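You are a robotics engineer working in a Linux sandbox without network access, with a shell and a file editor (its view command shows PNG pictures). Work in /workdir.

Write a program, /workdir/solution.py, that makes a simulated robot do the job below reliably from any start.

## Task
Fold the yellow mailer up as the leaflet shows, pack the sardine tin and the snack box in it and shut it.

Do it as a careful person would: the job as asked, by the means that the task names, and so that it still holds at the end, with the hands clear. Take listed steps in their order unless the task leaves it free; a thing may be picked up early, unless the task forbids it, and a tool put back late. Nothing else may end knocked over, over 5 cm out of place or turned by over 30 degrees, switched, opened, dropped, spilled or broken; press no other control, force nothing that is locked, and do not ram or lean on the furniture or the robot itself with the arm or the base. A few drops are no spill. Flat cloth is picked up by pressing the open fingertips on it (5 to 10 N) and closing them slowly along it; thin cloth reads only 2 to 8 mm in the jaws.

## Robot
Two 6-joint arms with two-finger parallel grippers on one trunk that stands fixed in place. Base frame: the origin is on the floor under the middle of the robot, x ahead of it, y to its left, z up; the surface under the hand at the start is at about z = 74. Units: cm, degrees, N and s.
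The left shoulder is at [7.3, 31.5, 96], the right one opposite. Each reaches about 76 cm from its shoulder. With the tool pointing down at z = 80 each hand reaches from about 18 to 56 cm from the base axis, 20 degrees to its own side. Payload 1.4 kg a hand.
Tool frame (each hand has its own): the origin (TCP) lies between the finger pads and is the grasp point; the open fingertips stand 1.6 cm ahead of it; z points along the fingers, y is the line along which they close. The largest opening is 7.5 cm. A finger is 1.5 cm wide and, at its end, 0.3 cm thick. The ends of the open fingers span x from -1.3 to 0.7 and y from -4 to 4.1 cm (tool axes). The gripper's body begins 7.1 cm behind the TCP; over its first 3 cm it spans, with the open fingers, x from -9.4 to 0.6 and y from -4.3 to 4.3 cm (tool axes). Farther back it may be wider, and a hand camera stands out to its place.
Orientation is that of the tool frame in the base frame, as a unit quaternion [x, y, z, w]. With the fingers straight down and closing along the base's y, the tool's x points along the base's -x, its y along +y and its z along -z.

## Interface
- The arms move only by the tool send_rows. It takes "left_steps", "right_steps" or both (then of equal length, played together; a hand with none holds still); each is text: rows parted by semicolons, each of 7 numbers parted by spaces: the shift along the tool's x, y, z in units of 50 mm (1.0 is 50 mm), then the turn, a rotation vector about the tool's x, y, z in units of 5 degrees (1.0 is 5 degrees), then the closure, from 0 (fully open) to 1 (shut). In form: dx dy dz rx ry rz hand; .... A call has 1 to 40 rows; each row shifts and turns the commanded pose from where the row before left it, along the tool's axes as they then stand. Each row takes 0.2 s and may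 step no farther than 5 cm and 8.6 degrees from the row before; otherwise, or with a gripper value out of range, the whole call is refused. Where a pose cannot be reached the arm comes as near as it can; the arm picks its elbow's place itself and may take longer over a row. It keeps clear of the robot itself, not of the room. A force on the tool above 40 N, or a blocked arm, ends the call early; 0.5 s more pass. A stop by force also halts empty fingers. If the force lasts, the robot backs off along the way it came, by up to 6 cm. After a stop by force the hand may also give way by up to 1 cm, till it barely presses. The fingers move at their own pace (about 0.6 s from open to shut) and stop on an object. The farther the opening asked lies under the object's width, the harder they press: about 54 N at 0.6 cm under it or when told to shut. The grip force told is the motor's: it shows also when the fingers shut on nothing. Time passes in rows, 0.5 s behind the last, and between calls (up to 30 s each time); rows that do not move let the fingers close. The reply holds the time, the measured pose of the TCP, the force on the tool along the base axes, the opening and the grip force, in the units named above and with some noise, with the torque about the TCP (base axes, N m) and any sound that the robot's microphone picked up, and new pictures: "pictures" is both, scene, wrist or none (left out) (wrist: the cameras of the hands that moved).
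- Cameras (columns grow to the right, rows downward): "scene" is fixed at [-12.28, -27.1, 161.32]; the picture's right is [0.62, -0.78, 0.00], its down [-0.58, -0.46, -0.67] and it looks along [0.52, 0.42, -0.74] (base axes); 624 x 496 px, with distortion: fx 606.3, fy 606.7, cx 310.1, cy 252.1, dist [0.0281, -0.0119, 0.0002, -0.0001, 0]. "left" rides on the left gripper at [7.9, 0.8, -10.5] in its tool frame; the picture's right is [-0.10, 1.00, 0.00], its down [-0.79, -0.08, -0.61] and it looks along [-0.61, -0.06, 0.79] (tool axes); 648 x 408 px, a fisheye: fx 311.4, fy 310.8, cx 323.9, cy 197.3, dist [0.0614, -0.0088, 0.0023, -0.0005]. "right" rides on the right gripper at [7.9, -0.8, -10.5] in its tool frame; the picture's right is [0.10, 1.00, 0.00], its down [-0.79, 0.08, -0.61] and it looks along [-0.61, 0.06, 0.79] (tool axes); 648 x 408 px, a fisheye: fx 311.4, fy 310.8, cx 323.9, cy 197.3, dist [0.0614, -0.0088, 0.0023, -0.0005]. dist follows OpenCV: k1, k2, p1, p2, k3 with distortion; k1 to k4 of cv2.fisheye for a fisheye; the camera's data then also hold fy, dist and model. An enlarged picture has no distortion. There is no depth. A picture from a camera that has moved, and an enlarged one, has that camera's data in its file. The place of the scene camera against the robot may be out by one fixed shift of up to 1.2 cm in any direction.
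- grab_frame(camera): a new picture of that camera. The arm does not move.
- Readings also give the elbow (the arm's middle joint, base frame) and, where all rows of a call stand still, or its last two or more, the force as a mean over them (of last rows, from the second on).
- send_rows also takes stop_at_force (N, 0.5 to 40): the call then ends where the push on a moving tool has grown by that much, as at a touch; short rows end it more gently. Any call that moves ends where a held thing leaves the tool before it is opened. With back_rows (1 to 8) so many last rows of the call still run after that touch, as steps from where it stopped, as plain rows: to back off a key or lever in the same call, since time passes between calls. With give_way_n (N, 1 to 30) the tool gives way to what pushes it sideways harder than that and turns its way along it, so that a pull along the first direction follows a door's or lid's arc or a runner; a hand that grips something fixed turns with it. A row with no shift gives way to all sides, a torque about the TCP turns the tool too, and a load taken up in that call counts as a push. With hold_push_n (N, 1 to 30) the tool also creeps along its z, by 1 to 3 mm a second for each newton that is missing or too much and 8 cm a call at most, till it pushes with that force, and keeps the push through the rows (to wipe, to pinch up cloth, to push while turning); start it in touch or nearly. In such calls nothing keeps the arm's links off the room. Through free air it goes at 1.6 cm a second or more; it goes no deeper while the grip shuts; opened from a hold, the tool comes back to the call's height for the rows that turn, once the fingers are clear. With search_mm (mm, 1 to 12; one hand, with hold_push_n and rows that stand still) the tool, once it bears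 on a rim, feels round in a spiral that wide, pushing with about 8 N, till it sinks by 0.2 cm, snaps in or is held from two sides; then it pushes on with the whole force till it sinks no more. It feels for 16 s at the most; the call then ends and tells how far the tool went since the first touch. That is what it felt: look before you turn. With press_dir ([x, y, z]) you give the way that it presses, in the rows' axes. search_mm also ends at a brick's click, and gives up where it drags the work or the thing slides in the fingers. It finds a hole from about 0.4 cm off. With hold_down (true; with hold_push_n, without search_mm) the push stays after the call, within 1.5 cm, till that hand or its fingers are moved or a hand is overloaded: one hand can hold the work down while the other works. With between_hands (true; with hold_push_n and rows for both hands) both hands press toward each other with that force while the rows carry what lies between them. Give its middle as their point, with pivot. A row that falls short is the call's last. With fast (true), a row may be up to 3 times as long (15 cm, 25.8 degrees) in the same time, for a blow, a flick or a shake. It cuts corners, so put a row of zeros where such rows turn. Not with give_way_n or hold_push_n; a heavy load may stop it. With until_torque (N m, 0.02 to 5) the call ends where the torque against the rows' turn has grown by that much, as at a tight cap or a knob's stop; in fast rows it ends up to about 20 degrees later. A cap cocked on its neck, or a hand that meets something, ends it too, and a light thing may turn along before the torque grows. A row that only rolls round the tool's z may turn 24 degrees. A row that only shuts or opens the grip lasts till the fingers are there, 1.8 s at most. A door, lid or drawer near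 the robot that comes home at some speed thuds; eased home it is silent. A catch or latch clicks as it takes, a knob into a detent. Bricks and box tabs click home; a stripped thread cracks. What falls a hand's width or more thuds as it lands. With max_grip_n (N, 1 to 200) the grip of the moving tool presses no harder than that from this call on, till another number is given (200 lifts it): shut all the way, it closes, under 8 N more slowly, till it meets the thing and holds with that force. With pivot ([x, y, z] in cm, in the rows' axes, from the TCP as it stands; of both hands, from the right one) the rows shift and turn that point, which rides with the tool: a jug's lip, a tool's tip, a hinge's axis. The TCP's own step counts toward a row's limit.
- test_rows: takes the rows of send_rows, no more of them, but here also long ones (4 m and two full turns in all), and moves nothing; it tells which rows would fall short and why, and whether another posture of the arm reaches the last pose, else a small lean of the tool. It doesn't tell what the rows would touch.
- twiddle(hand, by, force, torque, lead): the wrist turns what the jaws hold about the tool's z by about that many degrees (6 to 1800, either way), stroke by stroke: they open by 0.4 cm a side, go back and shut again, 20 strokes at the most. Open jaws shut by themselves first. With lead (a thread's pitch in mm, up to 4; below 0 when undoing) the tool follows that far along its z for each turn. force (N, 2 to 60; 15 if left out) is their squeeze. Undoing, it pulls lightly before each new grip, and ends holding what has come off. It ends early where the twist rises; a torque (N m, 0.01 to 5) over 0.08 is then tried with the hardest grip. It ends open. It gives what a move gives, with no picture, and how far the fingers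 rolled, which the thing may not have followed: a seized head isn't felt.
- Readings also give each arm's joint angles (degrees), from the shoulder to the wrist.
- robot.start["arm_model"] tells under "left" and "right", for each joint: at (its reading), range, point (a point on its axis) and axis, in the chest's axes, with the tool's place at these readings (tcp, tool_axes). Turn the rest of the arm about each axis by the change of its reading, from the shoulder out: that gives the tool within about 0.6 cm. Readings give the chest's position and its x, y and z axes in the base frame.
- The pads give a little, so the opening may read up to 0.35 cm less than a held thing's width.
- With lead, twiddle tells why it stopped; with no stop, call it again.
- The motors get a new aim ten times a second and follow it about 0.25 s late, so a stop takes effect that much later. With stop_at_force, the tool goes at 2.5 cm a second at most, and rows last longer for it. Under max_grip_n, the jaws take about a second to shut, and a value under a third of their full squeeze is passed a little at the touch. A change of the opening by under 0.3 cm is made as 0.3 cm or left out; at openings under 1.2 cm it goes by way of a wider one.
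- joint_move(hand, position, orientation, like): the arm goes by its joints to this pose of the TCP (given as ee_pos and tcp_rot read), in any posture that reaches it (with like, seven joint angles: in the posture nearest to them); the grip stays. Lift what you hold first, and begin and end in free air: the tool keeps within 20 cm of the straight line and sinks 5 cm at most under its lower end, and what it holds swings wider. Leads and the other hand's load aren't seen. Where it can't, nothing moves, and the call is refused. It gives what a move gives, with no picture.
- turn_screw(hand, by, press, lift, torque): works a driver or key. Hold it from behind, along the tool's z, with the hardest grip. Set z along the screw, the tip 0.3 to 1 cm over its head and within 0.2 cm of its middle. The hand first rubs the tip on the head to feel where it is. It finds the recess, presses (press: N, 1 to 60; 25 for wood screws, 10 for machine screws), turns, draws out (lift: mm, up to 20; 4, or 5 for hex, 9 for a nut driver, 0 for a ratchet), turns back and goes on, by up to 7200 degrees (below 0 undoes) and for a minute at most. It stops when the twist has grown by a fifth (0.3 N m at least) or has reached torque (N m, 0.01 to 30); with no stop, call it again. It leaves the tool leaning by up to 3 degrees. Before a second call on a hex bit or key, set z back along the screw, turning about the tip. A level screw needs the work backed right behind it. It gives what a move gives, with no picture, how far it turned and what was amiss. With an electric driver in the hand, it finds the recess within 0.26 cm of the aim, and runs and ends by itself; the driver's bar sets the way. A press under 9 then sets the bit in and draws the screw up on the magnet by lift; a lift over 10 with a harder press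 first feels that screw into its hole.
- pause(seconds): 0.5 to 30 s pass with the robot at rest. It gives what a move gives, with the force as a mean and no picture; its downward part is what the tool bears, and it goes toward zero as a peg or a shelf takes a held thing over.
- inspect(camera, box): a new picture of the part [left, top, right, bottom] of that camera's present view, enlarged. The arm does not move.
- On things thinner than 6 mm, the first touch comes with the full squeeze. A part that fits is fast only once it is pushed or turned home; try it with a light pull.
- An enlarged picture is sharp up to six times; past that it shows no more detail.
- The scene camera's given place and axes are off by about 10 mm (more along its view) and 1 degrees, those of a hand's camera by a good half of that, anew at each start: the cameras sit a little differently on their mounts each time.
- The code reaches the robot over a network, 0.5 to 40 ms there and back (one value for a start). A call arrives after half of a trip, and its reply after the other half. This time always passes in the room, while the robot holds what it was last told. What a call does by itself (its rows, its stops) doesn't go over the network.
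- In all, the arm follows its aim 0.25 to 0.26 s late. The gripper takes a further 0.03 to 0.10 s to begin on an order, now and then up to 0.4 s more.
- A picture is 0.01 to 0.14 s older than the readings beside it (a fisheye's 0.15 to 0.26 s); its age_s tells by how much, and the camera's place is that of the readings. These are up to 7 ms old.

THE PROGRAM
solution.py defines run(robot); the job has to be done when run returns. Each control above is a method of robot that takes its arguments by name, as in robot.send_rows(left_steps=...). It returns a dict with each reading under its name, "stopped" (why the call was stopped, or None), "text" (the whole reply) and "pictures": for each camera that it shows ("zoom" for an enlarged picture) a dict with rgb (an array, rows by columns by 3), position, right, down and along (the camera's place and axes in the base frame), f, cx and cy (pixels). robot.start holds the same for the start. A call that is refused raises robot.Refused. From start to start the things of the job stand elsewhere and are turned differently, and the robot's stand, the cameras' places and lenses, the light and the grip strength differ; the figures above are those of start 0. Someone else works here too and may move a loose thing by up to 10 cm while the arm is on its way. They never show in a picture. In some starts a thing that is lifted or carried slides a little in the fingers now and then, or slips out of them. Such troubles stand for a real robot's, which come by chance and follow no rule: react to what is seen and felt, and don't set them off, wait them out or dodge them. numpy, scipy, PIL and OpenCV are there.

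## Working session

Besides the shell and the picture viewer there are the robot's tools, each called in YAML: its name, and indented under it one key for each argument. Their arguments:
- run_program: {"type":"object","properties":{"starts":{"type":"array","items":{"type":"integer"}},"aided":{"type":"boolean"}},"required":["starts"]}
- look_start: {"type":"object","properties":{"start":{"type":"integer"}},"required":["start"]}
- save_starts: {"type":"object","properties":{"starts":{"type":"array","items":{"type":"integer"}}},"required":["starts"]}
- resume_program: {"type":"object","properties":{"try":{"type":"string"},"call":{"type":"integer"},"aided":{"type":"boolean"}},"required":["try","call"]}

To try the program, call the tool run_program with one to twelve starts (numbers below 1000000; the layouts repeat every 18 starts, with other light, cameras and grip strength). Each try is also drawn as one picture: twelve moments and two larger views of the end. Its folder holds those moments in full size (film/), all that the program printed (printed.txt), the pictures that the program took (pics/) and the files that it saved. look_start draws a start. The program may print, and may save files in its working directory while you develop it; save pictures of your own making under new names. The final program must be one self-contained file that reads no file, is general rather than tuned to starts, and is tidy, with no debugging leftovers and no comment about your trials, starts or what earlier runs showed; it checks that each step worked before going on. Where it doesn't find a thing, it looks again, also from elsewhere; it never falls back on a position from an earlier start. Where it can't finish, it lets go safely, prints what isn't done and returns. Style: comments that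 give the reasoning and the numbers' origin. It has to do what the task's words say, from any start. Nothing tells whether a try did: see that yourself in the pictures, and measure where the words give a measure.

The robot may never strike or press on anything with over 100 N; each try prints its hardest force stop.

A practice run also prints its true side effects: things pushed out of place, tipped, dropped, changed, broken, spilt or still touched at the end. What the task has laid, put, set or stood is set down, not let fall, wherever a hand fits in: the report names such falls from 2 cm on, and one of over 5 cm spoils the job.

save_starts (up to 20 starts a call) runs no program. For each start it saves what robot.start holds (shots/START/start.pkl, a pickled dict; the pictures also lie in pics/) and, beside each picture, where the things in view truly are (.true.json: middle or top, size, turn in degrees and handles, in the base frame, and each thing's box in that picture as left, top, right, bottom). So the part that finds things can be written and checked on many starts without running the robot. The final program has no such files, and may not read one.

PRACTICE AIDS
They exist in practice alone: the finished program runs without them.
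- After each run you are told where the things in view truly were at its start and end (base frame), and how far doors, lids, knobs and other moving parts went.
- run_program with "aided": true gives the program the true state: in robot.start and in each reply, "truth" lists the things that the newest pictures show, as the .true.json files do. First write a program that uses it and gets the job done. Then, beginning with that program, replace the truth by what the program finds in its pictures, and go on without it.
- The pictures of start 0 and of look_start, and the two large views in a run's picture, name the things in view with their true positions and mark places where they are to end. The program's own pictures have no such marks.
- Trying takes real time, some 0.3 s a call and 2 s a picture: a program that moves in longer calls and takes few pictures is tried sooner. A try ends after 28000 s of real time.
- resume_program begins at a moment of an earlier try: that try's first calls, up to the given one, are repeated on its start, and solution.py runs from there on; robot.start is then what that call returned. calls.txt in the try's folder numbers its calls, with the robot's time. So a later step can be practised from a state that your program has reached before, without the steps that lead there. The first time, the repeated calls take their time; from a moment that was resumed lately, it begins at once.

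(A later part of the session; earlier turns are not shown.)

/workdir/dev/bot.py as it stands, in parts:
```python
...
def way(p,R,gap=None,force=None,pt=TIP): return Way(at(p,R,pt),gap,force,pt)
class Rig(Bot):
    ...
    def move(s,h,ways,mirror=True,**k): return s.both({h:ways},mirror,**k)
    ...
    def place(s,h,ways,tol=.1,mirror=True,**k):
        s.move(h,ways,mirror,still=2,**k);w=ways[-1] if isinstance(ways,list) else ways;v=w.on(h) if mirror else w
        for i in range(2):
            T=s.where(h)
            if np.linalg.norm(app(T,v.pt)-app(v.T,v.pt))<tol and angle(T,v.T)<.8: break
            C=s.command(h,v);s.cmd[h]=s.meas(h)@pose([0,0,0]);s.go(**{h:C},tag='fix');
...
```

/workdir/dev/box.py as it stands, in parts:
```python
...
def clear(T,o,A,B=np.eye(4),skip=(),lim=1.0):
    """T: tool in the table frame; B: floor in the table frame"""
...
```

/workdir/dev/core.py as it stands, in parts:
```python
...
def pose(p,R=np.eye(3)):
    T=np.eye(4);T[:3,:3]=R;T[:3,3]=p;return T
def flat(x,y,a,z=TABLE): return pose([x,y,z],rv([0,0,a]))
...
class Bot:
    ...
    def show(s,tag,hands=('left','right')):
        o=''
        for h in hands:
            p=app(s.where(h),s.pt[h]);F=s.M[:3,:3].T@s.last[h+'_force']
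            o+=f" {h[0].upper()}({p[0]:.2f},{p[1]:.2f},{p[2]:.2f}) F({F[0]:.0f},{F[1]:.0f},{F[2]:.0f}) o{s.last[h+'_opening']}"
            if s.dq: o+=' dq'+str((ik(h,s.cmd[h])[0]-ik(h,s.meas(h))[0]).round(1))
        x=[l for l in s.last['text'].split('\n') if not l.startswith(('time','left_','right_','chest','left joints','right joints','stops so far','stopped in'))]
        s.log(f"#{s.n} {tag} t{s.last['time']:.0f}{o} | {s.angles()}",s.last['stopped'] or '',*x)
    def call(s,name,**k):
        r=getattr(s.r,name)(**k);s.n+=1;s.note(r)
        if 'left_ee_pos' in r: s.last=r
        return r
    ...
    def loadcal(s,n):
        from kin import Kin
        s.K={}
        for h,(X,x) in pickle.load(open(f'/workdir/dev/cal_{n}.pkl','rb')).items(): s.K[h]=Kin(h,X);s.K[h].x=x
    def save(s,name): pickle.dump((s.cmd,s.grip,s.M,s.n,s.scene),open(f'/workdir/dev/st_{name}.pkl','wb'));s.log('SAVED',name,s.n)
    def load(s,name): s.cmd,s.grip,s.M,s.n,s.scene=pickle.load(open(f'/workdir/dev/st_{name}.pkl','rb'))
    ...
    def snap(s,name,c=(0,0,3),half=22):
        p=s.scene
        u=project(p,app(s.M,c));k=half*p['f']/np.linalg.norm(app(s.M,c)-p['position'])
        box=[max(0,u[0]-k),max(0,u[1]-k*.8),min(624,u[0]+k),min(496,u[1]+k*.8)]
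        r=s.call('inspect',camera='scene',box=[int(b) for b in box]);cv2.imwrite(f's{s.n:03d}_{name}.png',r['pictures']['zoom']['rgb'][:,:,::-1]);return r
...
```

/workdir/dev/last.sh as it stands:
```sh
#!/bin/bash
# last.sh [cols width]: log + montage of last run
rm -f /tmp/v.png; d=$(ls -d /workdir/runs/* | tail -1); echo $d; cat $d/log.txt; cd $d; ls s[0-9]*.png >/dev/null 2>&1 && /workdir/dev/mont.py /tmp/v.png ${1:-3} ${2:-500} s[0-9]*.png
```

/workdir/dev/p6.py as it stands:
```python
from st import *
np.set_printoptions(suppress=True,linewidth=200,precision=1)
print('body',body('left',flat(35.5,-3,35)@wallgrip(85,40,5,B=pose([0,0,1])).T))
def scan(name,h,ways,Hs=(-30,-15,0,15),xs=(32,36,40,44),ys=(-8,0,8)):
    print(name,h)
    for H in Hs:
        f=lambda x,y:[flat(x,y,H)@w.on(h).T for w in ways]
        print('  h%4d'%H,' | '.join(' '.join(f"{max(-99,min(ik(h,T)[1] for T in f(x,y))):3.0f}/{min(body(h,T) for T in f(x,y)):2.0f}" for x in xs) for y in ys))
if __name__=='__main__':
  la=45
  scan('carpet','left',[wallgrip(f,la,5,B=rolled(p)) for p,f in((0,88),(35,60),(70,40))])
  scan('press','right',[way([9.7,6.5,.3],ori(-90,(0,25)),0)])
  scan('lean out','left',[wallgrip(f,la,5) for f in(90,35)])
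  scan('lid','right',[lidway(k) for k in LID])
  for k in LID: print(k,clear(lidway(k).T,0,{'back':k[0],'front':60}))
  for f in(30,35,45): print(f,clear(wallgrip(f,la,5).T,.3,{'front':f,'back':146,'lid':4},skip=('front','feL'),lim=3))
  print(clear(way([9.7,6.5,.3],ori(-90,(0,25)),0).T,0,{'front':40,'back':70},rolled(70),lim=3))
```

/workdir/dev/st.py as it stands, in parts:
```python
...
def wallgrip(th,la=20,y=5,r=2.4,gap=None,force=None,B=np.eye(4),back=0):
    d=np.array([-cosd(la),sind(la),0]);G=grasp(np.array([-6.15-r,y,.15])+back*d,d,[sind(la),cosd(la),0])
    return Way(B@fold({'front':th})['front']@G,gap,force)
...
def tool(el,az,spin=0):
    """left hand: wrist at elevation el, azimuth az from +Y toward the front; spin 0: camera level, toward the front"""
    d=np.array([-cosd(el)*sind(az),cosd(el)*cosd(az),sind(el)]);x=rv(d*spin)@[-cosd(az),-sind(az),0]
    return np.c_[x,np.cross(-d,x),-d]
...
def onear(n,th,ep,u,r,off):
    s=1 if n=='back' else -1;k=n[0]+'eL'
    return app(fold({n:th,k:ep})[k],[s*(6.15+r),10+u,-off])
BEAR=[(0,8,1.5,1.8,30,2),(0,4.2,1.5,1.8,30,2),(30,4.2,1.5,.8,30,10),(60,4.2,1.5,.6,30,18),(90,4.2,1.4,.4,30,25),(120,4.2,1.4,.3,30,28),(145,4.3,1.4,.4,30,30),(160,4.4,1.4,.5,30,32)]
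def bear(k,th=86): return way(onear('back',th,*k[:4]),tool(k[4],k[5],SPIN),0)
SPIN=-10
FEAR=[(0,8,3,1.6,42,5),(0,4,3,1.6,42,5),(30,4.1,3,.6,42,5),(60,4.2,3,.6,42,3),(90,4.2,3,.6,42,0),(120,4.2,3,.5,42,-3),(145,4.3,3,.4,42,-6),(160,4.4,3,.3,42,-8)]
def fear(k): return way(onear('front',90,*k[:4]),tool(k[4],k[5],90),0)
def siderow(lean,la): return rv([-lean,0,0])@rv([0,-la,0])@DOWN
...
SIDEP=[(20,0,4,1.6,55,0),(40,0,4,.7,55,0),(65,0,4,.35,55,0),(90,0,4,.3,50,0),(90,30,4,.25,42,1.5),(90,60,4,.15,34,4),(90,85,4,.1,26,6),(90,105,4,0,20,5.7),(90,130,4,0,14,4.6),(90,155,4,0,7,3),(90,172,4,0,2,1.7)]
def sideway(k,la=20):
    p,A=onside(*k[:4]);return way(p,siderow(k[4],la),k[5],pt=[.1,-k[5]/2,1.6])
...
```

```bash
cd /workdir/dev; cat kin.py; echo -----; cat vis.py; echo ----; cat lib0.py; cat mont.py; cat ../runs/038_start15/log.txt | cut -c1-260
```

```text
from core import *
from vis import *
SAG=np.array([0,.09,.08,.83,1.5,.7])
def chain(side,q):
    T=pose([6,30 if side=='left' else -30,96]);ax=[]
    for off,a,ang in(([0,0,0],2,q[0]),([2,0,0],1,q[1]),([0,0,26.4],1,q[2]-13.76),([0,0,25.22],1,q[3]+13.76),([0,0,7.4],0,-q[4]),([0,0,0],2,q[5])):
        c,s=np.cos(np.radians(ang)),np.sin(np.radians(ang));S=np.eye(4);i,j=(a+1)%3,(a+2)%3;S[i,i]=S[j,j]=c;S[j,i]=s;S[i,j]=-s;S[:3,3]=off
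        T=T@S;ax.append((T[:3,3],T[:3,a]*(-1 if a==0 else 1)))
    return T@pose([4.44,0,16.64]),ax
def grav(side,q):
    T,ax=chain(side,q);ms=[(1,(ax[1][0]+ax[2][0])/2,1.2),(2,(ax[2][0]+ax[3][0])/2,.9),(3,(ax[3][0]+ax[4][0])/2,.45),(5,app(T,[-4,0,-11]),.8)]
    return np.array([sum(m*((c-o)[1]*a[0]-(c-o)[0]*a[1]) for k,c,m in ms if k>=j) for j,(o,a) in enumerate(ax)])*-.098
def tw(x): return pose(x[:3],rv(x[3:]))
def untw(T): return np.r_[T[:3,3],Rot.from_matrix(T[:3,:3]).as_rotvec(degrees=True)]
PRIOR0=np.r_[np.zeros(6),np.zeros(6),[0,0,0,0,-1.4,0],SAG]
PRIORS=np.r_[[1.5]*6,[.5]*3,[.9]*3,[.5]*3,[.7]*3,[1e-3,.03,.04,.15,.3,.3]]
class Kin:
    def __init__(s,side,X): s.side=side;s.X=X;s.x=PRIOR0.copy();s.B=pose([6,30 if side=='left' else -30,92])
    def fk(s,q,g,x): return s.B@tw(x[12:18])@inv(s.B)@chain(s.side,q+x[:6]+x[18:]*(g-[0,11,6,0,0,0]))[0]
    def true(s,T):
        q=ik(s.side,T)[0];return s.fk(q,grav(s.side,q),s.x)
    def read(s,W):
        T=W
        for i in range(3): T=T@inv(s.true(T))@W
        return T
    def mount(s,x=None): return s.X@tw((s.x if x is None else x)[6:12])
    def cam(s,T): return s.true(T)@s.mount()
def fingertips(pics,X,opening):
    g=np.percentile([p['rgb'][...,1] for p in pics],75,axis=0).astype(np.float32);out=[]
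    for sg in(1,-1):
        P=np.array([.65,sg*(opening/2+.1),1.55]);u=project(withpose(pics[0],X),P).round().astype(int)
        w=cv2.resize(g[u[1]-32:u[1]+40,u[0]-34:u[0]+34],None,fx=6,fy=6,interpolation=cv2.INTER_LINEAR)
        lo,hi=np.percentile(w[-40:],15),np.median(w[:60]);n,L=cv2.connectedComponents((w<(lo+hi)/2).astype(np.uint8))
        m=L==np.bincount(L[-1][L[-1]>0]).argmax();y=np.where(m.any(1))[0][0];x=np.where(m[y:y+12])[1].mean()
        out.append((P,np.array([u[0]-34+(x+.5)/6-.5,u[1]-32+y/6-.5])))
    return out
def calibrate(K,obs,tips,pic,Ms,fixM=False):
    """obs: (hand, read pose, camera pose in the blank frame, set)"""
    H=list(K);pre=[]
    for h,T,C,k in obs: q=ik(h,T)[0];pre.append((q,grav(h,q)))
    def res(z):
        xs={h:z[24*i:24*i+24] for i,h in enumerate(H)};m=z[24*len(H):].reshape(-1,3);r=[]
        MM=[M@flat(*a,0) for M,a in zip(Ms,m)];mt={h:K[h].mount(xs[h]) for h in H}
        for (h,T,C,k),(q,g) in zip(obs,pre):
            d=untw(inv(K[h].fk(q,g,xs[h]))@MM[k]@C@inv(mt[h]));r.append(d/[.06,.06,.06,.15,.15,.15])
        for h in H:
            r.append((xs[h]-PRIOR0)/PRIORS)
            for P,u in tips.get(h,[]): r.append((project(withpose(pic[h],mt[h]),P)-u)/.4)
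        r.append(m.ravel()*(1000 if fixM else .1))
        return np.concatenate(r)
    o=least_squares(res,np.r_[np.concatenate([K[h].x for h in H]),np.zeros(3*len(Ms))],loss='soft_l1',f_scale=3,max_nfev=12)
    for i,h in enumerate(H): K[h].x=o.x[24*i:24*i+24]
    return [M@flat(*a,0) for M,a in zip(Ms,o.x[24*len(H):].reshape(-1,3))],o.fun
if __name__=='__main__':
    import sys,glob,time
    np.set_printoptions(suppress=True,linewidth=200,precision=2)
    for d in sys.argv[1:]:
        D=pickle.load(open(d+'/fit.pkl','rb'));M=np.load(d+'/M.npy');K={};tips={};pic={}
        for h in('left','right'):
            L=[pickle.load(open(f,'rb')) for f in sorted(glob.glob(d+f'/s*_{h[0]}.pkl'))]
            X=inv(L[0][1])@campose(L[0][0]);K[h]=Kin(h,X);tips[h]=fingertips([l[0] for l in L[::2]],X,L[0][2][h+'_opening']);pic[h]=L[0][0]
        obs=[(h,T,inv(M)@C,0) for h,T,C0,C,n,e,_ in D if n>70 and e<.3]
        t=time.time();_,f=calibrate(K,obs,tips,pic,[M],True);r=f[:6*len(obs)].reshape(-1,6);print(time.time()-t,r.std(0))
        for h in K: print(h,K[h].x)
        print(f[6*len(obs):][24:28],f[6*len(obs):][52:56])
        pickle.dump({h:(K[h].X,K[h].x) for h in K},open('/workdir/dev/cal_'+d.split('start')[1]+'.pkl','wb'))
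-----
import numpy as np, cv2
from scipy.ndimage import map_coordinates
from scipy.optimize import least_squares
from scipy.spatial.transform import Rotation as Rot
from lib0 import project
HALF=[(-11.31,0),(-11.45,.55),(-11.85,.95),(-12.4,1.1),(-12.4,10.05),(-12.19,10.05),(-11.96,13.25),(-10.6,15.71),(-6.85,15.71),(-6.47,15.35),(-6.47,10.05),
(-6.3,10.9),(-6.3,16.66),(-5.87,16.7),(-5.85,17.3),(-5.55,23.37),(-4.5,23.37),(-2,23.37),(2,23.37),(4.5,23.37),(5.59,23.37),(5.89,17.3),(5.87,16.7),(6.3,16.66),(6.3,10.9),
(6.47,10.05),(6.47,15.35),(6.85,15.71),(10.66,15.71),(12.04,13.25),(12.25,10.05),(12.44,10.05),(12.44,9.25),(12.7,9.25),(12.9,10.15),(13.29,11.03),(13.99,11.91),(15.04,12.86),(16.49,13.85),(17.8,14.59),(21.88,14.59),(23.74,9.28),(24.45,9.26),(24.45,8.76),(28.0,8.75),(28.75,8.57),(29.49,8.09),(29.93,7.4),(30.12,6.65),(30.12,0)]
def samples(half=HALF,d=0.6):
    P=[];N=[];I=[]
    for i,(a,b) in enumerate(zip(half,half[1:])):
        a=np.array(a);b=np.array(b);L=np.linalg.norm(b-a)
        if L<0.55: continue
        n=np.array([-(b-a)[1],(b-a)[0]])/L
        for t in np.linspace(0,1,max(1,int(L/d))+2)[1:-1]:
            p=a+t*(b-a)
            if 6<abs(p[0])<6.6 and 10<p[1]<15.9: continue
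            if p[1]>23.4 and 1.8<abs(p[0])<4.7: continue
            for s in(1,-1): P.append([p[0],s*p[1],.3]);N.append([n[0],s*n[1],0]);I.append(i)
    return np.array(P),np.array(N),np.array(I)
def campose(p):
    T=np.eye(4);T[:3,:3]=Rot.from_matrix(np.array([p['right'],p['down'],p['along']]).T).as_matrix();T[:3,3]=p['position'];return T
def withpose(p,T): return dict(p,position=T[:3,3],right=T[:3,0],down=T[:3,1],along=T[:3,2])
def twist(x):
    T=np.eye(4);T[:3,:3]=Rot.from_rotvec(x[3:]).as_matrix();T[:3,3]=x[:3];return T
def edges(pic,C,P,N,reach):
    p=withpose(pic,C);rgb=pic['rgb'].astype(np.float32);Y=cv2.GaussianBlur(rgb[...,0]-rgb[...,2],(0,0),0.7)
    u=project(p,P);n=project(p,P+0.05*N)-u;tg=project(p,P+0.05*np.cross(N,[0,0,1]))-u
    m=np.c_[-tg[:,1],tg[:,0]];m*=np.sign((m*n).sum(1))[:,None];n=m/np.linalg.norm(m,axis=1)[:,None]
    s=np.arange(-reach-4,reach+4.01,.5);q=u[:,None]+s[None,:,None]*n[:,None]
    v=map_coordinates(Y,[q[...,1],q[...,0]],order=1,cval=np.nan);G=map_coordinates(rgb[...,1],[q[...,1],q[...,0]],order=1,cval=0)
    g=np.nan_to_num(v[:,6:-10]-v[:,10:-6],nan=-1);g=g*(G[:,16:]>0.42*G[:,:-16])*(v[:,:-16]>50)*(v[:,16:]<0.3*v[:,:-16])
    k=np.clip(g.argmax(1),1,g.shape[1]-2);i=np.arange(len(P));a,b,c=g[i,k-1],g[i,k],g[i,k+1]
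    ok=(b>22)&(a>0)&(c>0)&(b>=a)&(b>=c)&((P-C[:3,3])@C[:3,2]>0)
    t=s[8:-8][k]+0.25*(a-c)/np.where(ok,a-2*b+c-1e-6,1)
    return u+t[:,None]*n,n,ok
def fitcam(pic,C,reaches=(30,15,6,3),S=samples()):
    P,N,_=S
    for reach in reaches:
        e,n,ok=edges(pic,C,P,N,reach)
        f=lambda x:np.r_[((project(withpose(pic,C@twist(x)),P[ok])-e[ok])*n[ok]).sum(1),x*[.3,.3,.3,5,5,5]]
        o=least_squares(f,np.zeros(6),loss='cauchy',f_scale=max(.5,reach/6));C=C@twist(o.x)
    r=o.fun[:-6]
    return C,int(ok.sum()),float(np.median(np.abs(r))),(e,n,ok,r)
----
import numpy as np, cv2
def project(pic, P):
    P=np.asarray(P,float); d=P-pic['position']
    x,y,z=d@np.asarray(pic['right']),d@np.asarray(pic['down']),d@np.asarray(pic['along'])
    k=pic.get('dist'); fy=pic.get('fy',pic['f'])
    if pic.get('model')=='fisheye':
        r=np.hypot(x,y)+1e-9; t=np.arctan2(r,z); t2=t*t
        s=t*(1+t2*(k[0]+t2*(k[1]+t2*(k[2]+t2*k[3]))))/r
        a,b=x*s,y*s
    else:
        a,b=x/z,y/z
        if k is not None:
            r2=a*a+b*b; s=1+r2*(k[0]+r2*(k[1]+r2*k[4]))
            a,b=a*s+2*k[2]*a*b+k[3]*(r2+2*a*a),b*s+k[2]*(r2+2*b*b)+2*k[3]*a*b
    return np.stack([pic['f']*a+pic['cx'],fy*b+pic['cy']],-1)
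#!/usr/bin/env python3
import sys,cv2,numpy as np,os
# mont.py out cols width files...
out,cols,w=sys.argv[1],int(sys.argv[2]),int(sys.argv[3])
ims=[]
for f in sys.argv[4:]:
    im=cv2.imread(f); s=w/im.shape[1]
    im=cv2.resize(im,None,fx=s,fy=s,interpolation=cv2.INTER_AREA if s<1 else cv2.INTER_CUBIC)
    cv2.putText(im,os.path.basename(f)[:-4],(4,14),0,0.45,(255,0,255),1)
    ims.append(im)
rows=[]
for i in range(0,len(ims),cols):
    r=ims[i:i+cols]; h=max(x.shape[0] for x in r)
    row=np.zeros((h,w*cols,3),np.uint8)
    for j,x in enumerate(r): row[:x.shape[0],j*w:j*w+min(w,x.shape[1])]=x[:,:w]
    rows.append(row)
cv2.imwrite(out,np.vstack(rows))
#79 carry t131 L(-6.72,4.85,2.71) F(-5,-1,2) o0.22 | BW=26 FW=89 M=[40.3, 1.8, 74.2],-16,t0 
#80 down t132 L(-6.20,4.88,2.62) F(-2,-1,3) o0.22 | BW=26 FW=101 M=[40.4, 1.8, 74.1],-15,t0 
#81 fix t133 L(-6.13,4.90,2.59) F(-2,-1,3) o0.22 | BW=26 FW=101 M=[40.4, 1.8, 74.2],-15,t0 
#82 fix t134 L(-6.02,4.92,2.58) F(-1,0,4) o0.22 | BW=26 FW=101 M=[40.5, 1.9, 74.1],-15,t0 
#83 near t137 R(16.42,-19.90,11.86) F(1,-1,1) o0.0 | BW=26 FW=101 M=[40.5, 1.9, 74.1],-15,t0 
#84 l0 t139 R(20.01,-17.62,5.48) F(-2,-1,1) o0.0 | BW=26 FW=101 L=-1 M=[40.6, 1.9, 74.1],-15,t0 
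#85 fix t140 R(20.57,-17.41,5.69) F(-8,1,4) o0.0 | BW=26 FW=101 L=-1 M=[40.6, 1.9, 74.1],-15,t0 
#86 fix t140 R(20.45,-17.47,5.60) F(6,-3,-3) o0.0 | BW=26 FW=101 L=-1 M=[40.6, 1.9, 74.1],-15,t0 
#87 l1 t142 R(20.38,-10.58,5.59) F(-4,-1,2) o0.0 | BW=28 FW=101 RWING=1 M=[40.6, 1.9, 74.1],-15,t0 
#88 l50 t143 L(-5.79,4.95,2.56) F(-4,-1,3) o0.22 R(17.22,-10.00,9.89) F(5,0,-4) o0.0 | BW=45 FW=106 L=3 RWING=4 M=[40.6, 1.9, 74.2],-15,t0 
#89 l75 t145 L(-5.78,4.97,2.57) F(-2,-1,2) o0.22 R(11.64,-9.01,13.40) F(2,-1,-3) o0.0 | BW=64 FW=108 L=7 RWING=7 M=[40.6, 1.9, 74.3],-15,t2 
#90 l100 t146 L(-6.48,5.03,2.67) F(0,0,5) o0.22 R(5.76,-8.17,13.37) F(6,-0,-2) o0.0 | BW=84 FW=97 LOW=1 L=8 RWING=6 M=[40.5, 2.0, 74.7],-15,t5 
#91 l115 t148 L(-7.21,4.89,2.55) F(-5,3,13) o0.22 R(2.74,-7.51,11.72) F(1,-0,-0) o0.0 | BW=102 FW=80 LOW=1 L=6 RWING=1 M=[40.5, 2.0, 74.6],-15,t4 
#92 l128 t149 L(-7.11,4.67,2.33) F(-2,3,5) o0.22 R(0.64,-7.23,9.64) F(-2,-2,-0) o0.0 | BW=121 FW=62 LOW=1 L=5 RWING=1 M=[41.1, 1.6, 74.4],-16,t2 
#93 l138 t150 L(-7.36,4.67,2.13) F(0,1,4) o0.22 R(0.22,-6.92,7.72) F(-2,-2,1) o0.0 | BW=130 FW=51 L=5 RWING=1 M=[41.2, 1.5, 74.4],-16,t3 
#94 l147 t151 L(-7.52,4.61,2.02) F(-0,1,3) o0.22 R(0.57,-6.60,6.35) F(1,-2,3) o0.0 | BW=135 FW=45 L=5 RWING=1 M=[41.1, 1.6, 74.1],-16,t0 
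#95 push t152 R(0.25,-6.62,5.75) F(1,-1,5) o0.0 | BW=138 FW=45 L=8 RBE=-4 RWING=1 M=[41.1, 1.6, 74.1],-16,t0 
#97 held t167 R(0.01,-6.63,5.46) F(3,1,5) o0.0 | BW=142 FW=45 L=7 RBE=-12 RWING=1 M=[41.1, 1.6, 74.1],-16,t0 
#98 held t183 R(-0.03,-6.62,5.42) F(2,-0,5) o0.0 | BW=142 FW=45 L=6 RBE=-13 RWING=1 M=[41.1, 1.6, 74.1],-16,t0 
#99 held t198 R(-0.02,-6.63,5.39) F(3,-0,5) o0.0 | BW=142 FW=45 L=6 RBE=-14 RWING=1 M=[41.1, 1.6, 74.1],-16,t0 
SAVED e 99
#100 l138 t200 L(-7.25,4.66,2.19) F(-2,1,2) o0.22 R(-0.28,-7.10,7.15) F(-0,-1,-1) o0.0 | BW=136 FW=48 L=4 RBE=-5 RWING=1 M=[41.2, 1.5, 74.2],-16,t0 
#101 l128 t200 L(-6.48,4.59,2.46) F(-1,-0,1) o0.22 R(-0.02,-7.41,9.19) F(3,3,0) o0.0 | BW=129 FW=57 L=4 RBE=-1 RWING=1 M=[41.6, 1.2, 74.2],-16,t0 
#102 l115 t201 L(-6.11,4.60,2.61) F(-4,1,4) o0.22 R(1.78,-7.47,11.50) F(3,2,-1) o0.0 | BW=115 FW=70 L=3 RBE=-1 RWING=1 M=[41.5, 1.2, 74.2],-16,t0 
#103 l100 t203 L(-5.57,4.63,2.71) F(-4,-1,3) o0.22 R(4.60,-8.05,13.07) F(-1,-1,3) o0.0 | BW=102 FW=84 LBE=-1 L=2 RBE=-1 RWING=1 M=[41.5, 1.2, 74.1],-16,t0 
#104 l75 t204 L(-5.31,4.59,2.73) F(-2,-1,3) o0.22 R(10.69,-8.69,13.62) F(-2,0,0) o0.0 | BW=83 FW=88 LBE=-1 L=1 RBE=-1 RWING=1 M=[41.6, 1.2, 74.2],-16,t0 
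#105 off t205 R(11.77,-19.88,12.76) F(-4,2,1) o0.0 | BW=83 FW=88 LBE=-1 L=1 RBE=-1 RWING=1 M=[41.6, 1.3, 74.1],-16,t0 
#106 hold t206 L(-5.32,4.60,2.74) F(-3,-0,4) o0.22 | BW=83 FW=88 LBE=-1 L=1 RBE=-1 RWING=1 M=[41.6, 1.3, 74.1],-16,t0 
#107 fix t207 L(-5.37,4.69,2.74) F(2,-1,3) o0.22 | BW=83 FW=88 LBE=-1 L=1 RBE=-1 RWING=1 M=[41.6, 1.3, 74.1],-16,t0 
#108 fix t208 L(-5.75,4.87,2.73) F(5,-1,0) o0.22 | BW=82 FW=89 LBE=-1 L=1 RBE=-1 RWING=1 M=[41.4, 1.5, 74.1],-15,t0 
SAVED f 108
#110 rest t238 L(-5.76,4.90,2.71) F(2,-1,2) o0.22 | BW=82 FW=89 LBE=-1 L=1 RBE=-1 RWING=1 M=[41.4, 1.6, 74.1],-15,t0 
#111 rest t269 L(-5.79,4.93,2.72) F(1,-1,3) o0.22 | BW=82 FW=89 LBE=-1 L=1 RBE=-1 RWING=1 M=[41.4, 1.6, 74.1],-15,t0 
#112 rest t300 L(-5.80,4.94,2.72) F(1,-1,3) o0.22 | BW=82 FW=89 LBE=-1 L=1 RBE=-1 RWING=1 M=[41.4, 1.6, 74.1],-15,t0 
```

View /workdir/start0/pics/000_scene.png

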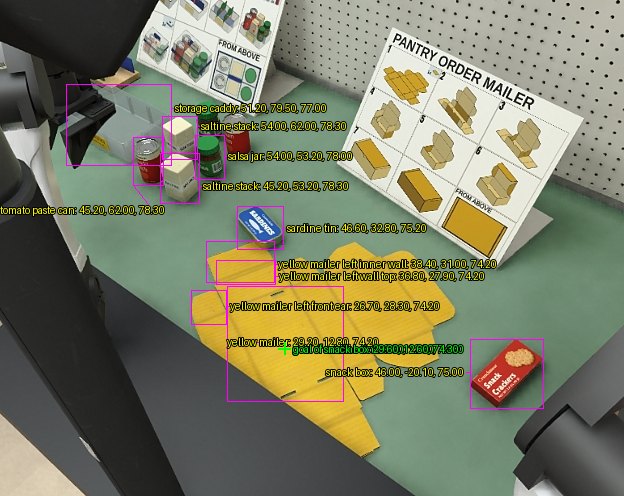

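```bash
cd /workdir/dev; cat > p9.py <<'E'
from p6 import *
import st
W={'back':85,'front':90}
for sp in(-30,-10,10,30,60):
  for el,az in((20,32),(30,32),(20,45),(40,40),(15,20)):
    o=[]
    for k in BEAR[-3:]:
        w=way(onear('back',85,*k[:4]),tool(el,az,sp),0);o.append(clear(w.T,0,dict(W,beL=k[0]),lim=1.0))
    print(sp,el,az,o[0],o[2])
E
python3 p9.py
```

```text
body 15.949760237694093
-30 20 32 {'table': '0.1@ch12x10', 'beL': '0.2@-h0x-0'} {'table': '-0.1@ch12x10', 'floor': '0.9@+h0x1', 'back': '0.8@+h3x-3', 'feL': '0.1@ch13x4', 'beL': '0.1@+h0x-0', 'wingL': '0.0@-h6x-7'}
-30 30 32 {'beL': '0.1@-h0x-0', 'wingL': '0.0@-h6x-9'} {'floor': '1.0@+h0x1', 'back': '0.4@+h4x-4', 'lid': '0.7@-h4x-5', 'feL': '0.3@ch13x5', 'beL': '0.1@+h0x-0', 'wingL': '0.0@-h5x-6'}
-30 20 45 {'table': '0.1@ch12x10', 'feL': '0.2@ch12x2', 'beL': '0.2@-h0x1'} {'table': '-0.1@ch12x10', 'floor': '0.9@+h0x1', 'feL': '0.2@ch12x4', 'beL': '0.2@+h0x-0', 'wingL': '0.3@-h6x-9'}
-30 40 40 {'beL': '0.1@-h0x-0', 'wingL': '0.0@-h6x-9'} {'back': '0.4@+h4x-5', 'lid': '0.3@-h5x-6', 'beL': '0.1@-h0x-0', 'wingL': '0.0@-h5x-6'}
-30 15 20 {'table': '-1.1@ch12x10', 'beL': '0.1@-h0x-0', 'outL': '1.0@+h6x1', 'topL': '0.7@bh9x0', 'inL': '0.7@bh9x0'} {'table': '-1.2@ch12x10', 'floor': '0.9@+h0x1', 'back': '0.1@+h3x-3', 'feL': '0.0@ch12x7', 'beL': '0.0@+h3x-3', 'outL': '0.0@ch12x7', 'topL': '0.3@ch12x7', 'inL': '0.2@ch13x7', 'wingL': '0.0@-h5x-6'}
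-10 20 32 {'beL': '0.2@-h0x-0'} {'back': '0.7@-h4x-4', 'feL': '0.1@ch13x4', 'beL': '0.1@-h0x-0', 'outL': '0.9@bh9x0'}
-10 30 32 {'beL': '0.2@-h0x-0'} {'back': '0.4@-h4x-4', 'beL': '0.1@-h0x-0', 'wingL': '0.1@bh9x-7'}
-10 20 45 {'feL': '0.4@ch12x2', 'beL': '0.1@-h0x1'} {'feL': '0.2@ch12x4', 'beL': '0.2@-h0x-0', 'outL': '0.9@bh9x0'}
-10 40 40 {'beL': '0.1@-h0x1'} {'back': '0.4@-h4x-4', 'beL': '0.1@-h0x-0', 'wingL': '0.0@-h6x-6'}
-10 15 20 {'table': '0.5@bh9x0', 'beL': '0.1@-h0x-0', 'outL': '0.6@bh9x0', 'topL': '0.2@bh9x0', 'inL': '0.2@bh9x0'} {'table': '0.3@bh9x0', 'back': '0.1@+h3x-3', 'feL': '0.0@ch12x7', 'beL': '0.0@+h3x-3', 'outL': '0.0@bh9x0', 'topL': '0.5@bh10x0', 'inL': '0.8@bh10x-1'}
10 20 32 {'table': '-0.2@bh9x-9', 'beL': '0.2@-h0x1', 'outL': '0.6@+h5x-6', 'topL': '0.5@+h6x-7', 'inL': '0.0@bh9x-7'} {'table': '-0.4@bh9x-9', 'back': '0.8@-h3x-3', 'feL': '0.5@ch13x4', 'beL': '0.1@-h0x-0', 'outL': '0.1@bh9x-5', 'topL': '0.0@bh9x-6', 'inL': '0.0@bh10x-9'}
10 30 32 {'beL': '0.1@-h0x1'} {'back': '0.7@-h3x-3', 'beL': '0.1@-h0x-0'}
10 20 45 {'table': '-0.2@bh9x-9', 'feL': '0.2@bh10x0', 'beL': '0.1@-h0x1', 'outL': '0.6@bh9x-3', 'topL': '0.4@bh9x-4', 'inL': '0.0@bh9x-7'} {'table': '-0.4@bh9x-9', 'feL': '0.2@ch12x4', 'beL': '0.2@-h0x-0', 'outL': '0.0@bh9x-5', 'topL': '0.0@+h6x-9', 'inL': '0.0@+h6x-9'}
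10 40 40 {'beL': '0.0@-h0x1'} {'back': '1.0@-h4x-4', 'beL': '0.1@-h0x-0', 'wingL': '0.7@bh9x-6'}
10 15 20 {'table': '-1.1@bh9x-9', 'beL': '0.2@-h0x-0', 'outL': '0.0@+h6x-7', 'topL': '0.0@+h6x-6', 'inL': '0.0@+h7x-7'} {'table': '-1.3@bh9x-9', 'floor': '1.0@+h3x-3', 'back': '0.0@-h3x-3', 'feL': '0.1@ch12x7', 'beL': '0.0@-h3x-3', 'outL': '0.0@bh9x-5', 'topL': '0.0@bh10x-3', 'inL': '0.0@bh10x-4'}
30 20 32 {'table': '-2.7@bh9x-9', 'floor': '0.9@+h1x-2', 'beL': '0.1@-h0x1', 'outL': '0.0@+h4x-4', 'topL': '0.0@+h7x-5', 'inL': '0.0@+h6x-8'} {'table': '-2.9@bh9x-9', 'floor': '0.4@+h3x-3', 'beL': '0.1@-h0x-0', 'outL': '0.0@+h4x-4', 'topL': '0.0@bh9x-7', 'inL': '0.0@bh9x-9'}
30 30 32 {'table': '-0.8@bh9x-9', 'beL': '0.0@-h0x1', 'outL': '0.2@+h5x-6', 'topL': '0.0@+h5x-6', 'inL': '0.0@+h6x-7'} {'table': '-0.9@bh9x-9', 'beL': '0.2@-h0x-0', 'outL': '0.0@+h5x-6', 'topL': '0.0@+h7x-8', 'inL': '0.0@+h8x-8'}
30 20 45 {'table': '-2.7@bh9x-9', 'floor': '0.9@+h1x-2', 'feL': '0.0@bh10x-1', 'beL': '0.0@-h0x1', 'outL': '0.0@+h4x-4', 'topL': '0.0@+h8x-5', 'inL': '0.0@+h6x-8'} {'table': '-2.9@bh9x-9', 'floor': '0.4@+h3x-3', 'feL': '0.8@ch12x3', 'beL': '0.3@-h0x-0', 'outL': '0.0@+h4x-4', 'topL': '0.0@+h7x-8', 'inL': '0.0@+h8x-9'}
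30 40 40 {'table': '0.8@+h6x-9', 'feL': '0.9@bh10x0', 'beL': '0.0@-h0x1', 'inL': '0.5@+h6x-9'} {'table': '0.7@+h6x-9', 'beL': '0.2@-h0x-0', 'outL': '0.7@+h6x-8', 'topL': '0.4@+h6x-9', 'inL': '0.4@+h6x-9'}
30 15 20 {'table': '-3.7@bh9x-9', 'floor': '0.8@+h1x-2', 'beL': '0.2@-h0x-0', 'outL': '0.0@+h4x-4', 'topL': '0.0@+h6x-7', 'inL': '0.0@+h7x-7'} {'table': '-3.8@bh9x-9', 'floor': '0.0@+h3x-3', 'back': '0.3@-h3x-3', 'beL': '0.0@-h0x-0', 'outL': '0.0@+h4x-3', 'topL': '0.0@bh10x-3', 'inL': '0.0@bh10x-7'}
60 20 32 {'table': '-4.7@+h6x-9', 'floor': '0.4@+h2x-2', 'feL': '0.2@bh10x0', 'beL': '0.1@-h0x1', 'outL': '0.0@+h3x-3', 'topL': '0.0@-h6x-6', 'inL': '0.0@-h7x-6'} {'table': '-4.8@+h6x-9', 'floor': '0.0@+h3x-3', 'beL': '0.3@-h0x-0', 'outL': '0.0@+h4x-3', 'topL': '0.0@-h8x-7', 'inL': '0.0@bh10x-9'}
60 30 32 {'table': '-3.0@+h6x-9', 'floor': '0.8@+h1x-2', 'feL': '0.5@bh10x0', 'beL': '0.0@-h0x1', 'outL': '0.0@+h4x-4', 'topL': '0.0@+h6x-6', 'inL': '0.0@-h6x-7'} {'table': '-3.2@+h6x-9', 'floor': '0.2@+h3x-3', 'beL': '0.3@-h0x-0', 'outL': '0.0@+h4x-4', 'topL': '0.0@-h7x-8', 'inL': '0.0@-h8x-8'}
60 20 45 {'table': '-4.7@+h6x-9', 'floor': '0.3@+h2x-2', 'feL': '0.0@bh10x-3', 'beL': '0.1@+h0x1', 'outL': '0.0@+h3x-3', 'topL': '0.0@-h6x-6', 'inL': '0.0@-h7x-6'} {'table': '-4.8@+h6x-9', 'floor': '0.0@+h3x-3', 'feL': '0.0@bh13x-3', 'beL': '0.4@-h0x-0', 'outL': '0.0@+h4x-3', 'topL': '0.0@-h9x-7', 'inL': '0.0@bh10x-9'}
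60 40 40 {'table': '-1.2@+h6x-9', 'feL': '0.2@bh10x-3', 'beL': '0.0@+h0x1', 'outL': '0.0@+h5x-6', 'topL': '0.0@+h6x-7', 'inL': '0.0@+h6x-8'} {'table': '-1.3@+h6x-9', 'floor': '0.9@+h4x-4', 'beL': '0.2@-h0x1', 'outL': '0.0@+h5x-6', 'topL': '0.0@+h7x-9', 'inL': '0.0@+h7x-9'}
60 15 20 {'table': '-5.7@bh9x-9', 'floor': '0.3@+h2x-2', 'beL': '0.2@-h0x1', 'outL': '0.0@+h2x-2', 'topL': '0.0@-h7x-5', 'inL': '0.0@-h7x-5'} {'table': '-5.8@bh9x-9', 'floor': '0.0@+h2x-2', 'back': '1.0@-h3x-3', 'beL': '0.2@-h0x-0', 'outL': '0.0@-h3x-3', 'topL': '0.0@bh10x-5', 'inL': '0.0@bh10x-6'}
```

```bash
cd /workdir/dev; sed -i 's/^SPIN=-10/SPIN=10/; s/tool(k\[4\],k\[5\],90),0)/tool(k[4],k[5],-90),0)/' st.py
cat > p9.py <<'E'
from p6 import *
import st
W={'back':85,'front':90}
for k in BEAR: w=bear(k);print(k,app(w.T,TIP).round(1),clear(w.T,0,dict(W,beL=k[0]),lim=1.2))
for k in FEAR: w=fear(k);print(k,app(w.T,TIP).round(1),clear(w.T,0,dict(W,feL=k[0],beL=88),lim=1.2))
k=dict(Hs=(-15,0,10),xs=(35,38,41),ys=(-4,2,8))
scan('bear','right',[bear(k) for k in BEAR],**k);scan('fear','right',[fear(k) for k in FEAR],**k);scan('side','right',[sideway(k) for k in SIDEP],**k)
scan('hold','left',[wallgrip(90,42,5)],**k)
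E
python3 p9.py
```

```text
body 15.949760237694093
(0, 8, 1.5, 1.8, 30, 2) [ 8.2 18.   1.5] {'table': '1.1@bh9x-9'}
(0, 4.2, 1.5, 1.8, 30, 2) [ 8.2 14.2  1.5] {'table': '1.1@bh9x-9', 'beL': '1.0@+h2x1'}
(30, 4.2, 1.5, 0.8, 30, 10) [ 5.  14.1  1.7] {'beL': '0.2@-h0x1', 'outL': '1.1@+h0x-0'}
(60, 4.2, 1.5, 0.6, 30, 18) [ 3.  12.7  1.9] {'beL': '0.1@-h0x1'}
(90, 4.2, 1.4, 0.4, 30, 25) [ 2.1 10.5  1.8] {'beL': '0.0@-h0x1', 'inL': '1.2@bh9x-9'}
(120, 4.2, 1.4, 0.3, 30, 28) [2.4 8.3 1.8] {'beL': '0.2@-h0x1', 'inL': '1.1@bh9x-9'}
(145, 4.3, 1.4, 0.4, 30, 30) [3.3 6.8 1.8] {'floor': '1.2@+h0x-0', 'beL': '0.1@-h0x-0', 'inL': '1.1@bh9x-9'}
(160, 4.4, 1.4, 0.5, 30, 32) [4.1 6.1 1.7] {'floor': '1.1@+h0x-0', 'back': '0.7@-h3x-3', 'beL': '0.1@-h0x-0', 'inL': '1.1@bh9x-9'}
(0, 8, 3, 1.6, 42, 5) [-7.9 18.   3.2] {}
(0, 4, 3, 1.6, 42, 5) [-7.9 14.   3.2] {'feL': '1.1@+h2x-1'}
(30, 4.1, 3, 0.6, 42, 5) [-4.7 13.9  3.2] {'feL': '0.2@+h1x-2'}
(60, 4.2, 3, 0.6, 42, 3) [-2.9 12.7  3.2] {'feL': '0.2@+h0x-0'}
(90, 4.2, 3, 0.6, 42, 0) [-1.9 10.8  3.2] {'feL': '0.2@+h0x-0'}
(120, 4.2, 3, 0.5, 42, -3) [-2.2  8.5  3.2] {'feL': '0.1@-h0x-0'}
(145, 4.3, 3, 0.4, 42, -6) [-3.2  6.8  3.2] {'feL': '0.0@-h0x-0'}
(160, 4.4, 3, 0.3, 42, -8) [-4.2  6.   3.2] {'front': '0.7@-h5x0', 'feL': '0.0@-h0x-0'}
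bear right
  h -15   6/18  14/21  22/24 |   4/18  12/21  20/24 |   7/18  14/21  21/24
  h   0  28/23  28/26  27/29 |  26/23  28/26  28/29 |  27/23  29/26  29/29
  h  10  14/25  -1/28 -27/31 |  28/25  18/28 -12/31 |  28/25  28/28  -1/31
fear right
  h -15   1/15   7/18  14/21 |  -0/11   6/16  13/18 |   6/12  12/15  18/18
  h   0  21/22  26/25  27/28 |  19/22  26/25  34/28 |  20/22  27/25  34/28
  h  10   9/25  10/28  11/31 |  29/25  28/28  27/31 |  34/25  41/28  41/31
side right
  h -15   8/12  15/15  21/18 |   3/12   9/15  16/18 |   2/12   9/15  16/18
  h   0  29/19  31/22  31/25 |  26/19  34/22  34/25 |  25/19  32/22  39/25
  h  10  31/21  31/24  31/27 |  31/21  31/24  31/27 |  34/21  34/24  34/27
hold left
  h -15  49/26  48/29  48/32 |  43/26  40/29  37/32 |  28/26  26/29  24/32
  h   0  39/24  45/27  52/30 |  32/24  39/27  46/30 |  28/24  36/27  43/30
  h  10  35/23  41/26  47/29 |  27/23  33/26  40/29 |  21/23  28/26  35/29
```

```bash
cd /workdir/dev; cat > exp.py <<'E'
from st import *
def run(robot):
    b=Rig(robot);b.load('f');b.loadcal(15);h='left';g='right';la=42
    G=lambda th,**k:wallgrip(th,la,5,**k)
    b.move(g,way([10,26,14],tool(35,5)),tag='away')
    b.M=flat(39,0,0);b.move(h,G(90,B=pose([0,0,.3])),tag='carry',step=2,turn=5);b.place(h,G(90),tag='down');b.box()
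    b.move(g,[way([9,22,8],tool(30,2,10),0)],tag='near')
    b.place(g,bear(BEAR[0],83),tag='b0')
    for k in BEAR[1:]: b.move(g,bear(k,83),step=1.5,tag=f'b{k[0]}')
    b.snap('bear',(0,-5,5),20)
    b.call('pause',seconds=3);b.show('held',(g,))
    b.move(g,[bear(k,83) for k in BEAR[-2:3:-1]]+[way([0,14,4],tool(30,20,10),0)],tag='back',step=2)
    b.move(g,[way([-2,19,9],tool(42,5,-40),0),way([-8,19,6],tool(42,5,-90),0)],tag='over')
    b.place(g,fear(FEAR[0]),tag='f0')
    for k in FEAR[1:]: b.move(g,fear(k),step=1.5,tag=f'f{k[0]}')
    b.snap('fear',(0,-5,5),20)
    b.call('pause',seconds=3);b.show('held',(g,))
    b.move(g,[fear(k) for k in FEAR[-2:3:-1]]+[way([-1,14,5],tool(42,0,-90),0)],tag='back',step=2)
    b.save('g');b.snap('end',(0,-5,5),20)
E

```

```text
(no output)
```

resume_program:
  try: "038_start15"
  call: 108
  aided: true

```text
start 15: the program ran to its end; ended at 249 s after 34 calls; force stops 0; side effects: mailer front is still touched; picture: runs/039_start15/film.png
truly, at the start (base frame, cm): yellow mailer middle [41.2, 0.2, 74.1], turned -81.0 degrees; sardine tin middle [54.1, 31.5, 75.0], turned -29.0 degrees; yellow mailer inside top [41.6, 0.2, 74.3], turned -81.0 degrees; snack box middle [59.5, -28.3, 75.0], turned 142.0 degrees; saltine stack middle [50.2, 48.2, 78.3], turned -83.0 degrees; tomato paste can middle [50.2, 57.0, 78.3], turned -83.0 degrees; saltine stack middle [59.0, 57.0, 78.3], turned -97.0 degrees; salsa jar middle [59.0, 48.2, 78.0], turned -97.0 degrees; drying sachet pack middle [54.2, -51.0, 79.2], turned -83.0 degrees; storage caddy middle [56.2, 74.5, 77.0], turned -90.0 degrees; yellow mailer left inner wall middle [38.1, 20.4, 74.1], turned to 0.0 degrees (shut 90.0, open 0.0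); tomato paste can middle [67.8, 48.2, 78.3], turned -97.0 degrees; salsa jar middle [67.8, 57.0, 78.0], turned -83.0 degrees; yellow mailer right inner wall middle [44.4, -20.0, 74.1], turned to 0.0 degrees (shut 90.0, open 0.0); yellow mailer left wall top middle [38.6, 17.0, 74.1], turned to 0.0 degrees (shut 90.0, open 0.0); yellow mailer right front ear middle [34.1, -13.8, 74.1], turned to -0.0 degrees (shut 90.0, open 0.0)
truly, at the end (base frame, cm): yellow mailer middle [39.4, 0.2, 74.1], turned -89.0 degrees; sardine tin middle [54.1, 31.5, 75.0], turned -29.0 degrees; yellow mailer inside top [39.8, 0.2, 74.3], turned -89.0 degrees; snack box middle [49.8, -24.4, 75.0], turned 108.0 degrees; yellow mailer right outer wall middle [39.7, -13.3, 74.2], turned to 0.0 degrees (shut 90.0, open 0.0); yellow mailer right front ear middle [36.2, -9.9, 77.2], turned to 88.4 degrees (shut 90.0, open 0.0); yellow mailer front wall middle [33.2, 0.1, 77.3], turned to 89.7 degrees (shut 90.0, open 0.0); yellow mailer right wall top middle [39.7, -16.7, 74.2], turned to -0.0 degrees (shut 90.0, open 0.0); yellow mailer left front ear middle [32.9, 12.8, 77.2], turned to 0.0 degrees (shut 90.0, open 0.0); yellow mailer right inner wall middle [39.8, -20.2, 74.2], turned to 0.0 degrees (shut 90.0, open 0.0); yellow mailer right back ear middle [44.0, -9.6, 77.8], turned to 90.4 degrees (shut 90.0, open 0.0); yellow mailer left outer wall middle [39.1, 13.7, 74.2], turned to 0.0 degrees (shut 90.0, open 0.0); yellow mailer right lid wing middle [49.2, -11.1, 86.1], turned to 1.4 degrees (shut 90.0, open 0.0); yellow mailer left wall top middle [39.0, 17.2, 74.2], turned to -0.0 degrees (shut 90.0, open 0.0); yellow mailer back wall middle [46.4, 0.4, 77.2], turned to 73.4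 degrees (shut 90.0, open 0.0); yellow mailer left back ear middle [46.2, 13.1, 77.0], turned to -1.2 degrees (shut 90.0, open 0.0)
truly, parts that move: yellow mailer left inner wall turns from 90 (shut) to 0 (open) degrees: 0 at the start, 0 to 0 on the way, -0 at the end; yellow mailer right inner wall turns from 90 (shut) to 0 (open) degrees: 0 at the start, 0 to 0 on the way, 0 at the end; yellow mailer left wall top turns from 90 (shut) to 0 (open) degrees: 0 at the start, 0 to 0 on the way, -0 at the end; yellow mailer right front ear turns from 90 (shut) to 0 (open) degrees: -0 at the start, -0 to 155.2 on the way, 88.4 at the end; yellow mailer front wall turns from 90 (shut) to 0 (open) degrees: 87.9 at the start, 44.6 to 107.7 on the way, 89.7 at the end; yellow mailer left front ear turns from 90 (shut) to 0 (open) degrees: 0 at the start, 0 to 0 on the way, 0 at the end; yellow mailer left outer wall turns from 90 (shut) to 0 (open) degrees: 0.2 at the start, 0 to 1.2 on the way, 0 at the end; yellow mailer right back ear turns from 90 (shut) to 0 (open) degrees: 0.6 at the start, -13.5 to 158.6 on the way, 90.4 at the end
```

```bash
cd /workdir; dev/last.sh 3 500 | cut -c1-220
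```

```text
/workdir/runs/039_start15
#109 away t210 R(9.62,-25.88,13.85) F(-4,2,0) o0.0 | BW=82 FW=89 LBE=-1 L=1 RBE=-1 RWING=1 M=[41.4, 1.6, 74.1],-15,t0 
#110 carry t211 L(-6.15,5.39,2.71) F(1,1,2) o0.22 | BW=80 FW=91 LBE=-1 RWING=1 M=[39.2, 0.4, 74.2],1,t0 
#111 down t212 L(-6.19,5.42,2.66) F(0,0,6) o0.22 | BW=80 FW=91 LBE=-1 RWING=1 M=[39.2, 0.4, 74.1],1,t0 
#112 fix t213 L(-6.11,5.24,2.67) F(-2,5,8) o0.22 | BW=79 FW=90 LBE=-1 RWING=1 M=[39.3, 0.3, 74.1],1,t0 
#113 fix t214 L(-6.06,5.20,2.67) F(0,4,10) o0.22 | BW=79 FW=90 LBE=-1 RWING=1 M=[39.3, 0.3, 74.2],1,t0 
#114 near t215 R(8.83,-22.07,8.08) F(-9,4,2) o0.0 | BW=79 FW=90 LBE=-1 RBE=-1 RWING=1 M=[39.3, 0.3, 74.2],1,t0 
#115 b0 t216 R(8.74,-18.20,2.29) F(0,-1,4) o0.0 | BW=79 FW=90 LBE=-1 RBE=-1 RWING=1 M=[39.3, 0.3, 74.2],1,t0 
#116 fix t217 R(8.96,-18.03,2.31) F(4,-4,4) o0.0 | BW=79 FW=90 LBE=-1 RBE=-1 RWING=1 M=[39.3, 0.3, 74.2],1,t0 
#117 fix t218 R(8.90,-18.00,2.19) F(-2,-1,8) o0.0 | BW=79 FW=90 LBE=-1 RBE=-1 RWING=1 M=[39.3, 0.3, 74.2],1,t0 
#118 b0 t219 R(9.37,-14.17,2.06) F(2,-4,6) o0.0 | BW=79 FW=90 LBE=-1 RBE=-1 RWING=1 M=[39.3, 0.3, 74.1],1,t0 
#119 b30 t220 R(6.16,-13.82,2.00) F(5,-2,3) o0.0 | BW=83 FW=90 LBE=-1 RBE=14 RWING=1 M=[39.3, 0.3, 74.1],1,t0 
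#120 b60 t221 R(4.30,-12.80,1.73) F(3,-1,2) o0.0 | BW=83 FW=90 LBE=-1 RBE=46 RWING=1 M=[39.3, 0.3, 74.2],1,t0 
#121 b90 t222 R(3.60,-10.86,1.72) F(2,-3,2) o0.0 | BW=83 FW=90 LBE=-1 RBE=81 RWING=1 M=[39.3, 0.3, 74.1],1,t0 
#122 b120 t223 R(3.32,-8.34,1.86) F(0,-4,6) o0.0 | BW=79 FW=90 LBE=-1 RBE=120 RWING=1 M=[39.3, 0.3, 74.1],1,t0 
#123 b145 t224 R(3.75,-6.53,2.09) F(0,-2,5) o0.0 | BW=75 FW=90 RBE=145 RWING=1 M=[39.3, 0.3, 74.2],1,t0 
#124 b160 t225 R(4.41,-5.72,2.25) F(-1,-2,7) o0.0 | BW=73 FW=90 RBE=158 RWING=1 M=[39.3, 0.3, 74.1],1,t0 
#126 held t228 R(4.42,-5.71,2.25) F(-1,-2,6) o0.0 | BW=73 FW=90 RBE=159 RWING=1 M=[39.3, 0.3, 74.1],1,t0 
#127 back t230 R(-1.52,-13.62,2.44) F(-0,1,-1) o0.0 | BW=73 FW=90 LBE=-1 RBE=90 RWING=1 M=[39.3, 0.2, 74.2],1,t0 
#128 over t234 R(-9.04,-18.71,5.46) F(-0,0,-1) o0.0 | BW=73 FW=90 LBE=-1 RBE=90 M=[39.3, 0.2, 74.2],1,t0 
#129 f0 t235 R(-9.04,-17.79,2.76) F(-0,0,1) o0.0 | BW=73 FW=90 LBE=-1 RBE=90 M=[39.3, 0.2, 74.2],1,t0 
#130 fix t236 R(-8.22,-18.09,2.91) F(1,1,-1) o0.0 | BW=73 FW=90 LBE=-1 RBE=90 M=[39.3, 0.2, 74.2],1,t0 
#131 fix t237 R(-7.84,-17.92,3.09) F(1,0,-0) o0.0 | BW=73 FW=90 LBE=-1 RBE=90 M=[39.3, 0.2, 74.1],1,t0 
#132 f0 t238 R(-7.65,-13.97,3.20) F(-3,1,1) o0.0 | BW=73 FW=90 LBE=-1 RBE=90 M=[39.3, 0.2, 74.1],1,t0 
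#133 f30 t239 R(-5.60,-13.74,3.25) F(-3,0,1) o0.0 | BW=73 FW=90 LBE=-1 RBE=90 RFE=18 M=[39.3, 0.2, 74.1],1,t0 
#134 f60 t240 R(-3.85,-12.91,2.92) F(-5,-1,2) o0.0 | BW=73 FW=90 LBE=-1 RBE=90 RFE=47 RWING=1 M=[39.4, 0.3, 74.1],1,t0 
#135 f90 t241 R(-1.95,-11.11,3.08) F(-3,-1,2) o0.0 | BW=73 FW=90 LBE=-1 RBE=90 RFE=83 RWING=1 M=[39.4, 0.3, 74.2],1,t0 
#136 f120 t242 R(-1.94,-8.84,3.18) F(-4,-0,1) o0.0 | BW=73 FW=90 LBE=-1 RBE=90 RFE=115 RWING=1 M=[39.4, 0.2, 74.2],1,t0 
#137 f145 t243 R(-2.71,-7.05,3.23) F(2,-1,0) o0.0 | BW=73 FW=90 LBE=-1 RBE=90 RFE=139 RWING=1 M=[39.4, 0.2, 74.1],1,t0 
#138 f160 t244 R(-3.67,-6.20,3.19) F(1,-1,3) o0.0 | BW=73 FW=90 LBE=-1 RBE=90 RFE=155 RWING=1 M=[39.4, 0.2, 74.1],1,t0 
#140 held t247 R(-3.67,-6.20,3.20) F(0,-1,0) o0.0 | BW=73 FW=90 LBE=-1 RBE=90 RFE=155 RWING=1 M=[39.4, 0.2, 74.1],1,t0 
#141 back t249 R(-1.09,-14.04,4.75) F(-3,2,-1) o0.0 | BW=73 FW=90 LBE=-1 RBE=90 RFE=88 RWING=1 M=[39.4, 0.2, 74.1],1,t0 
SAVED g 141
```

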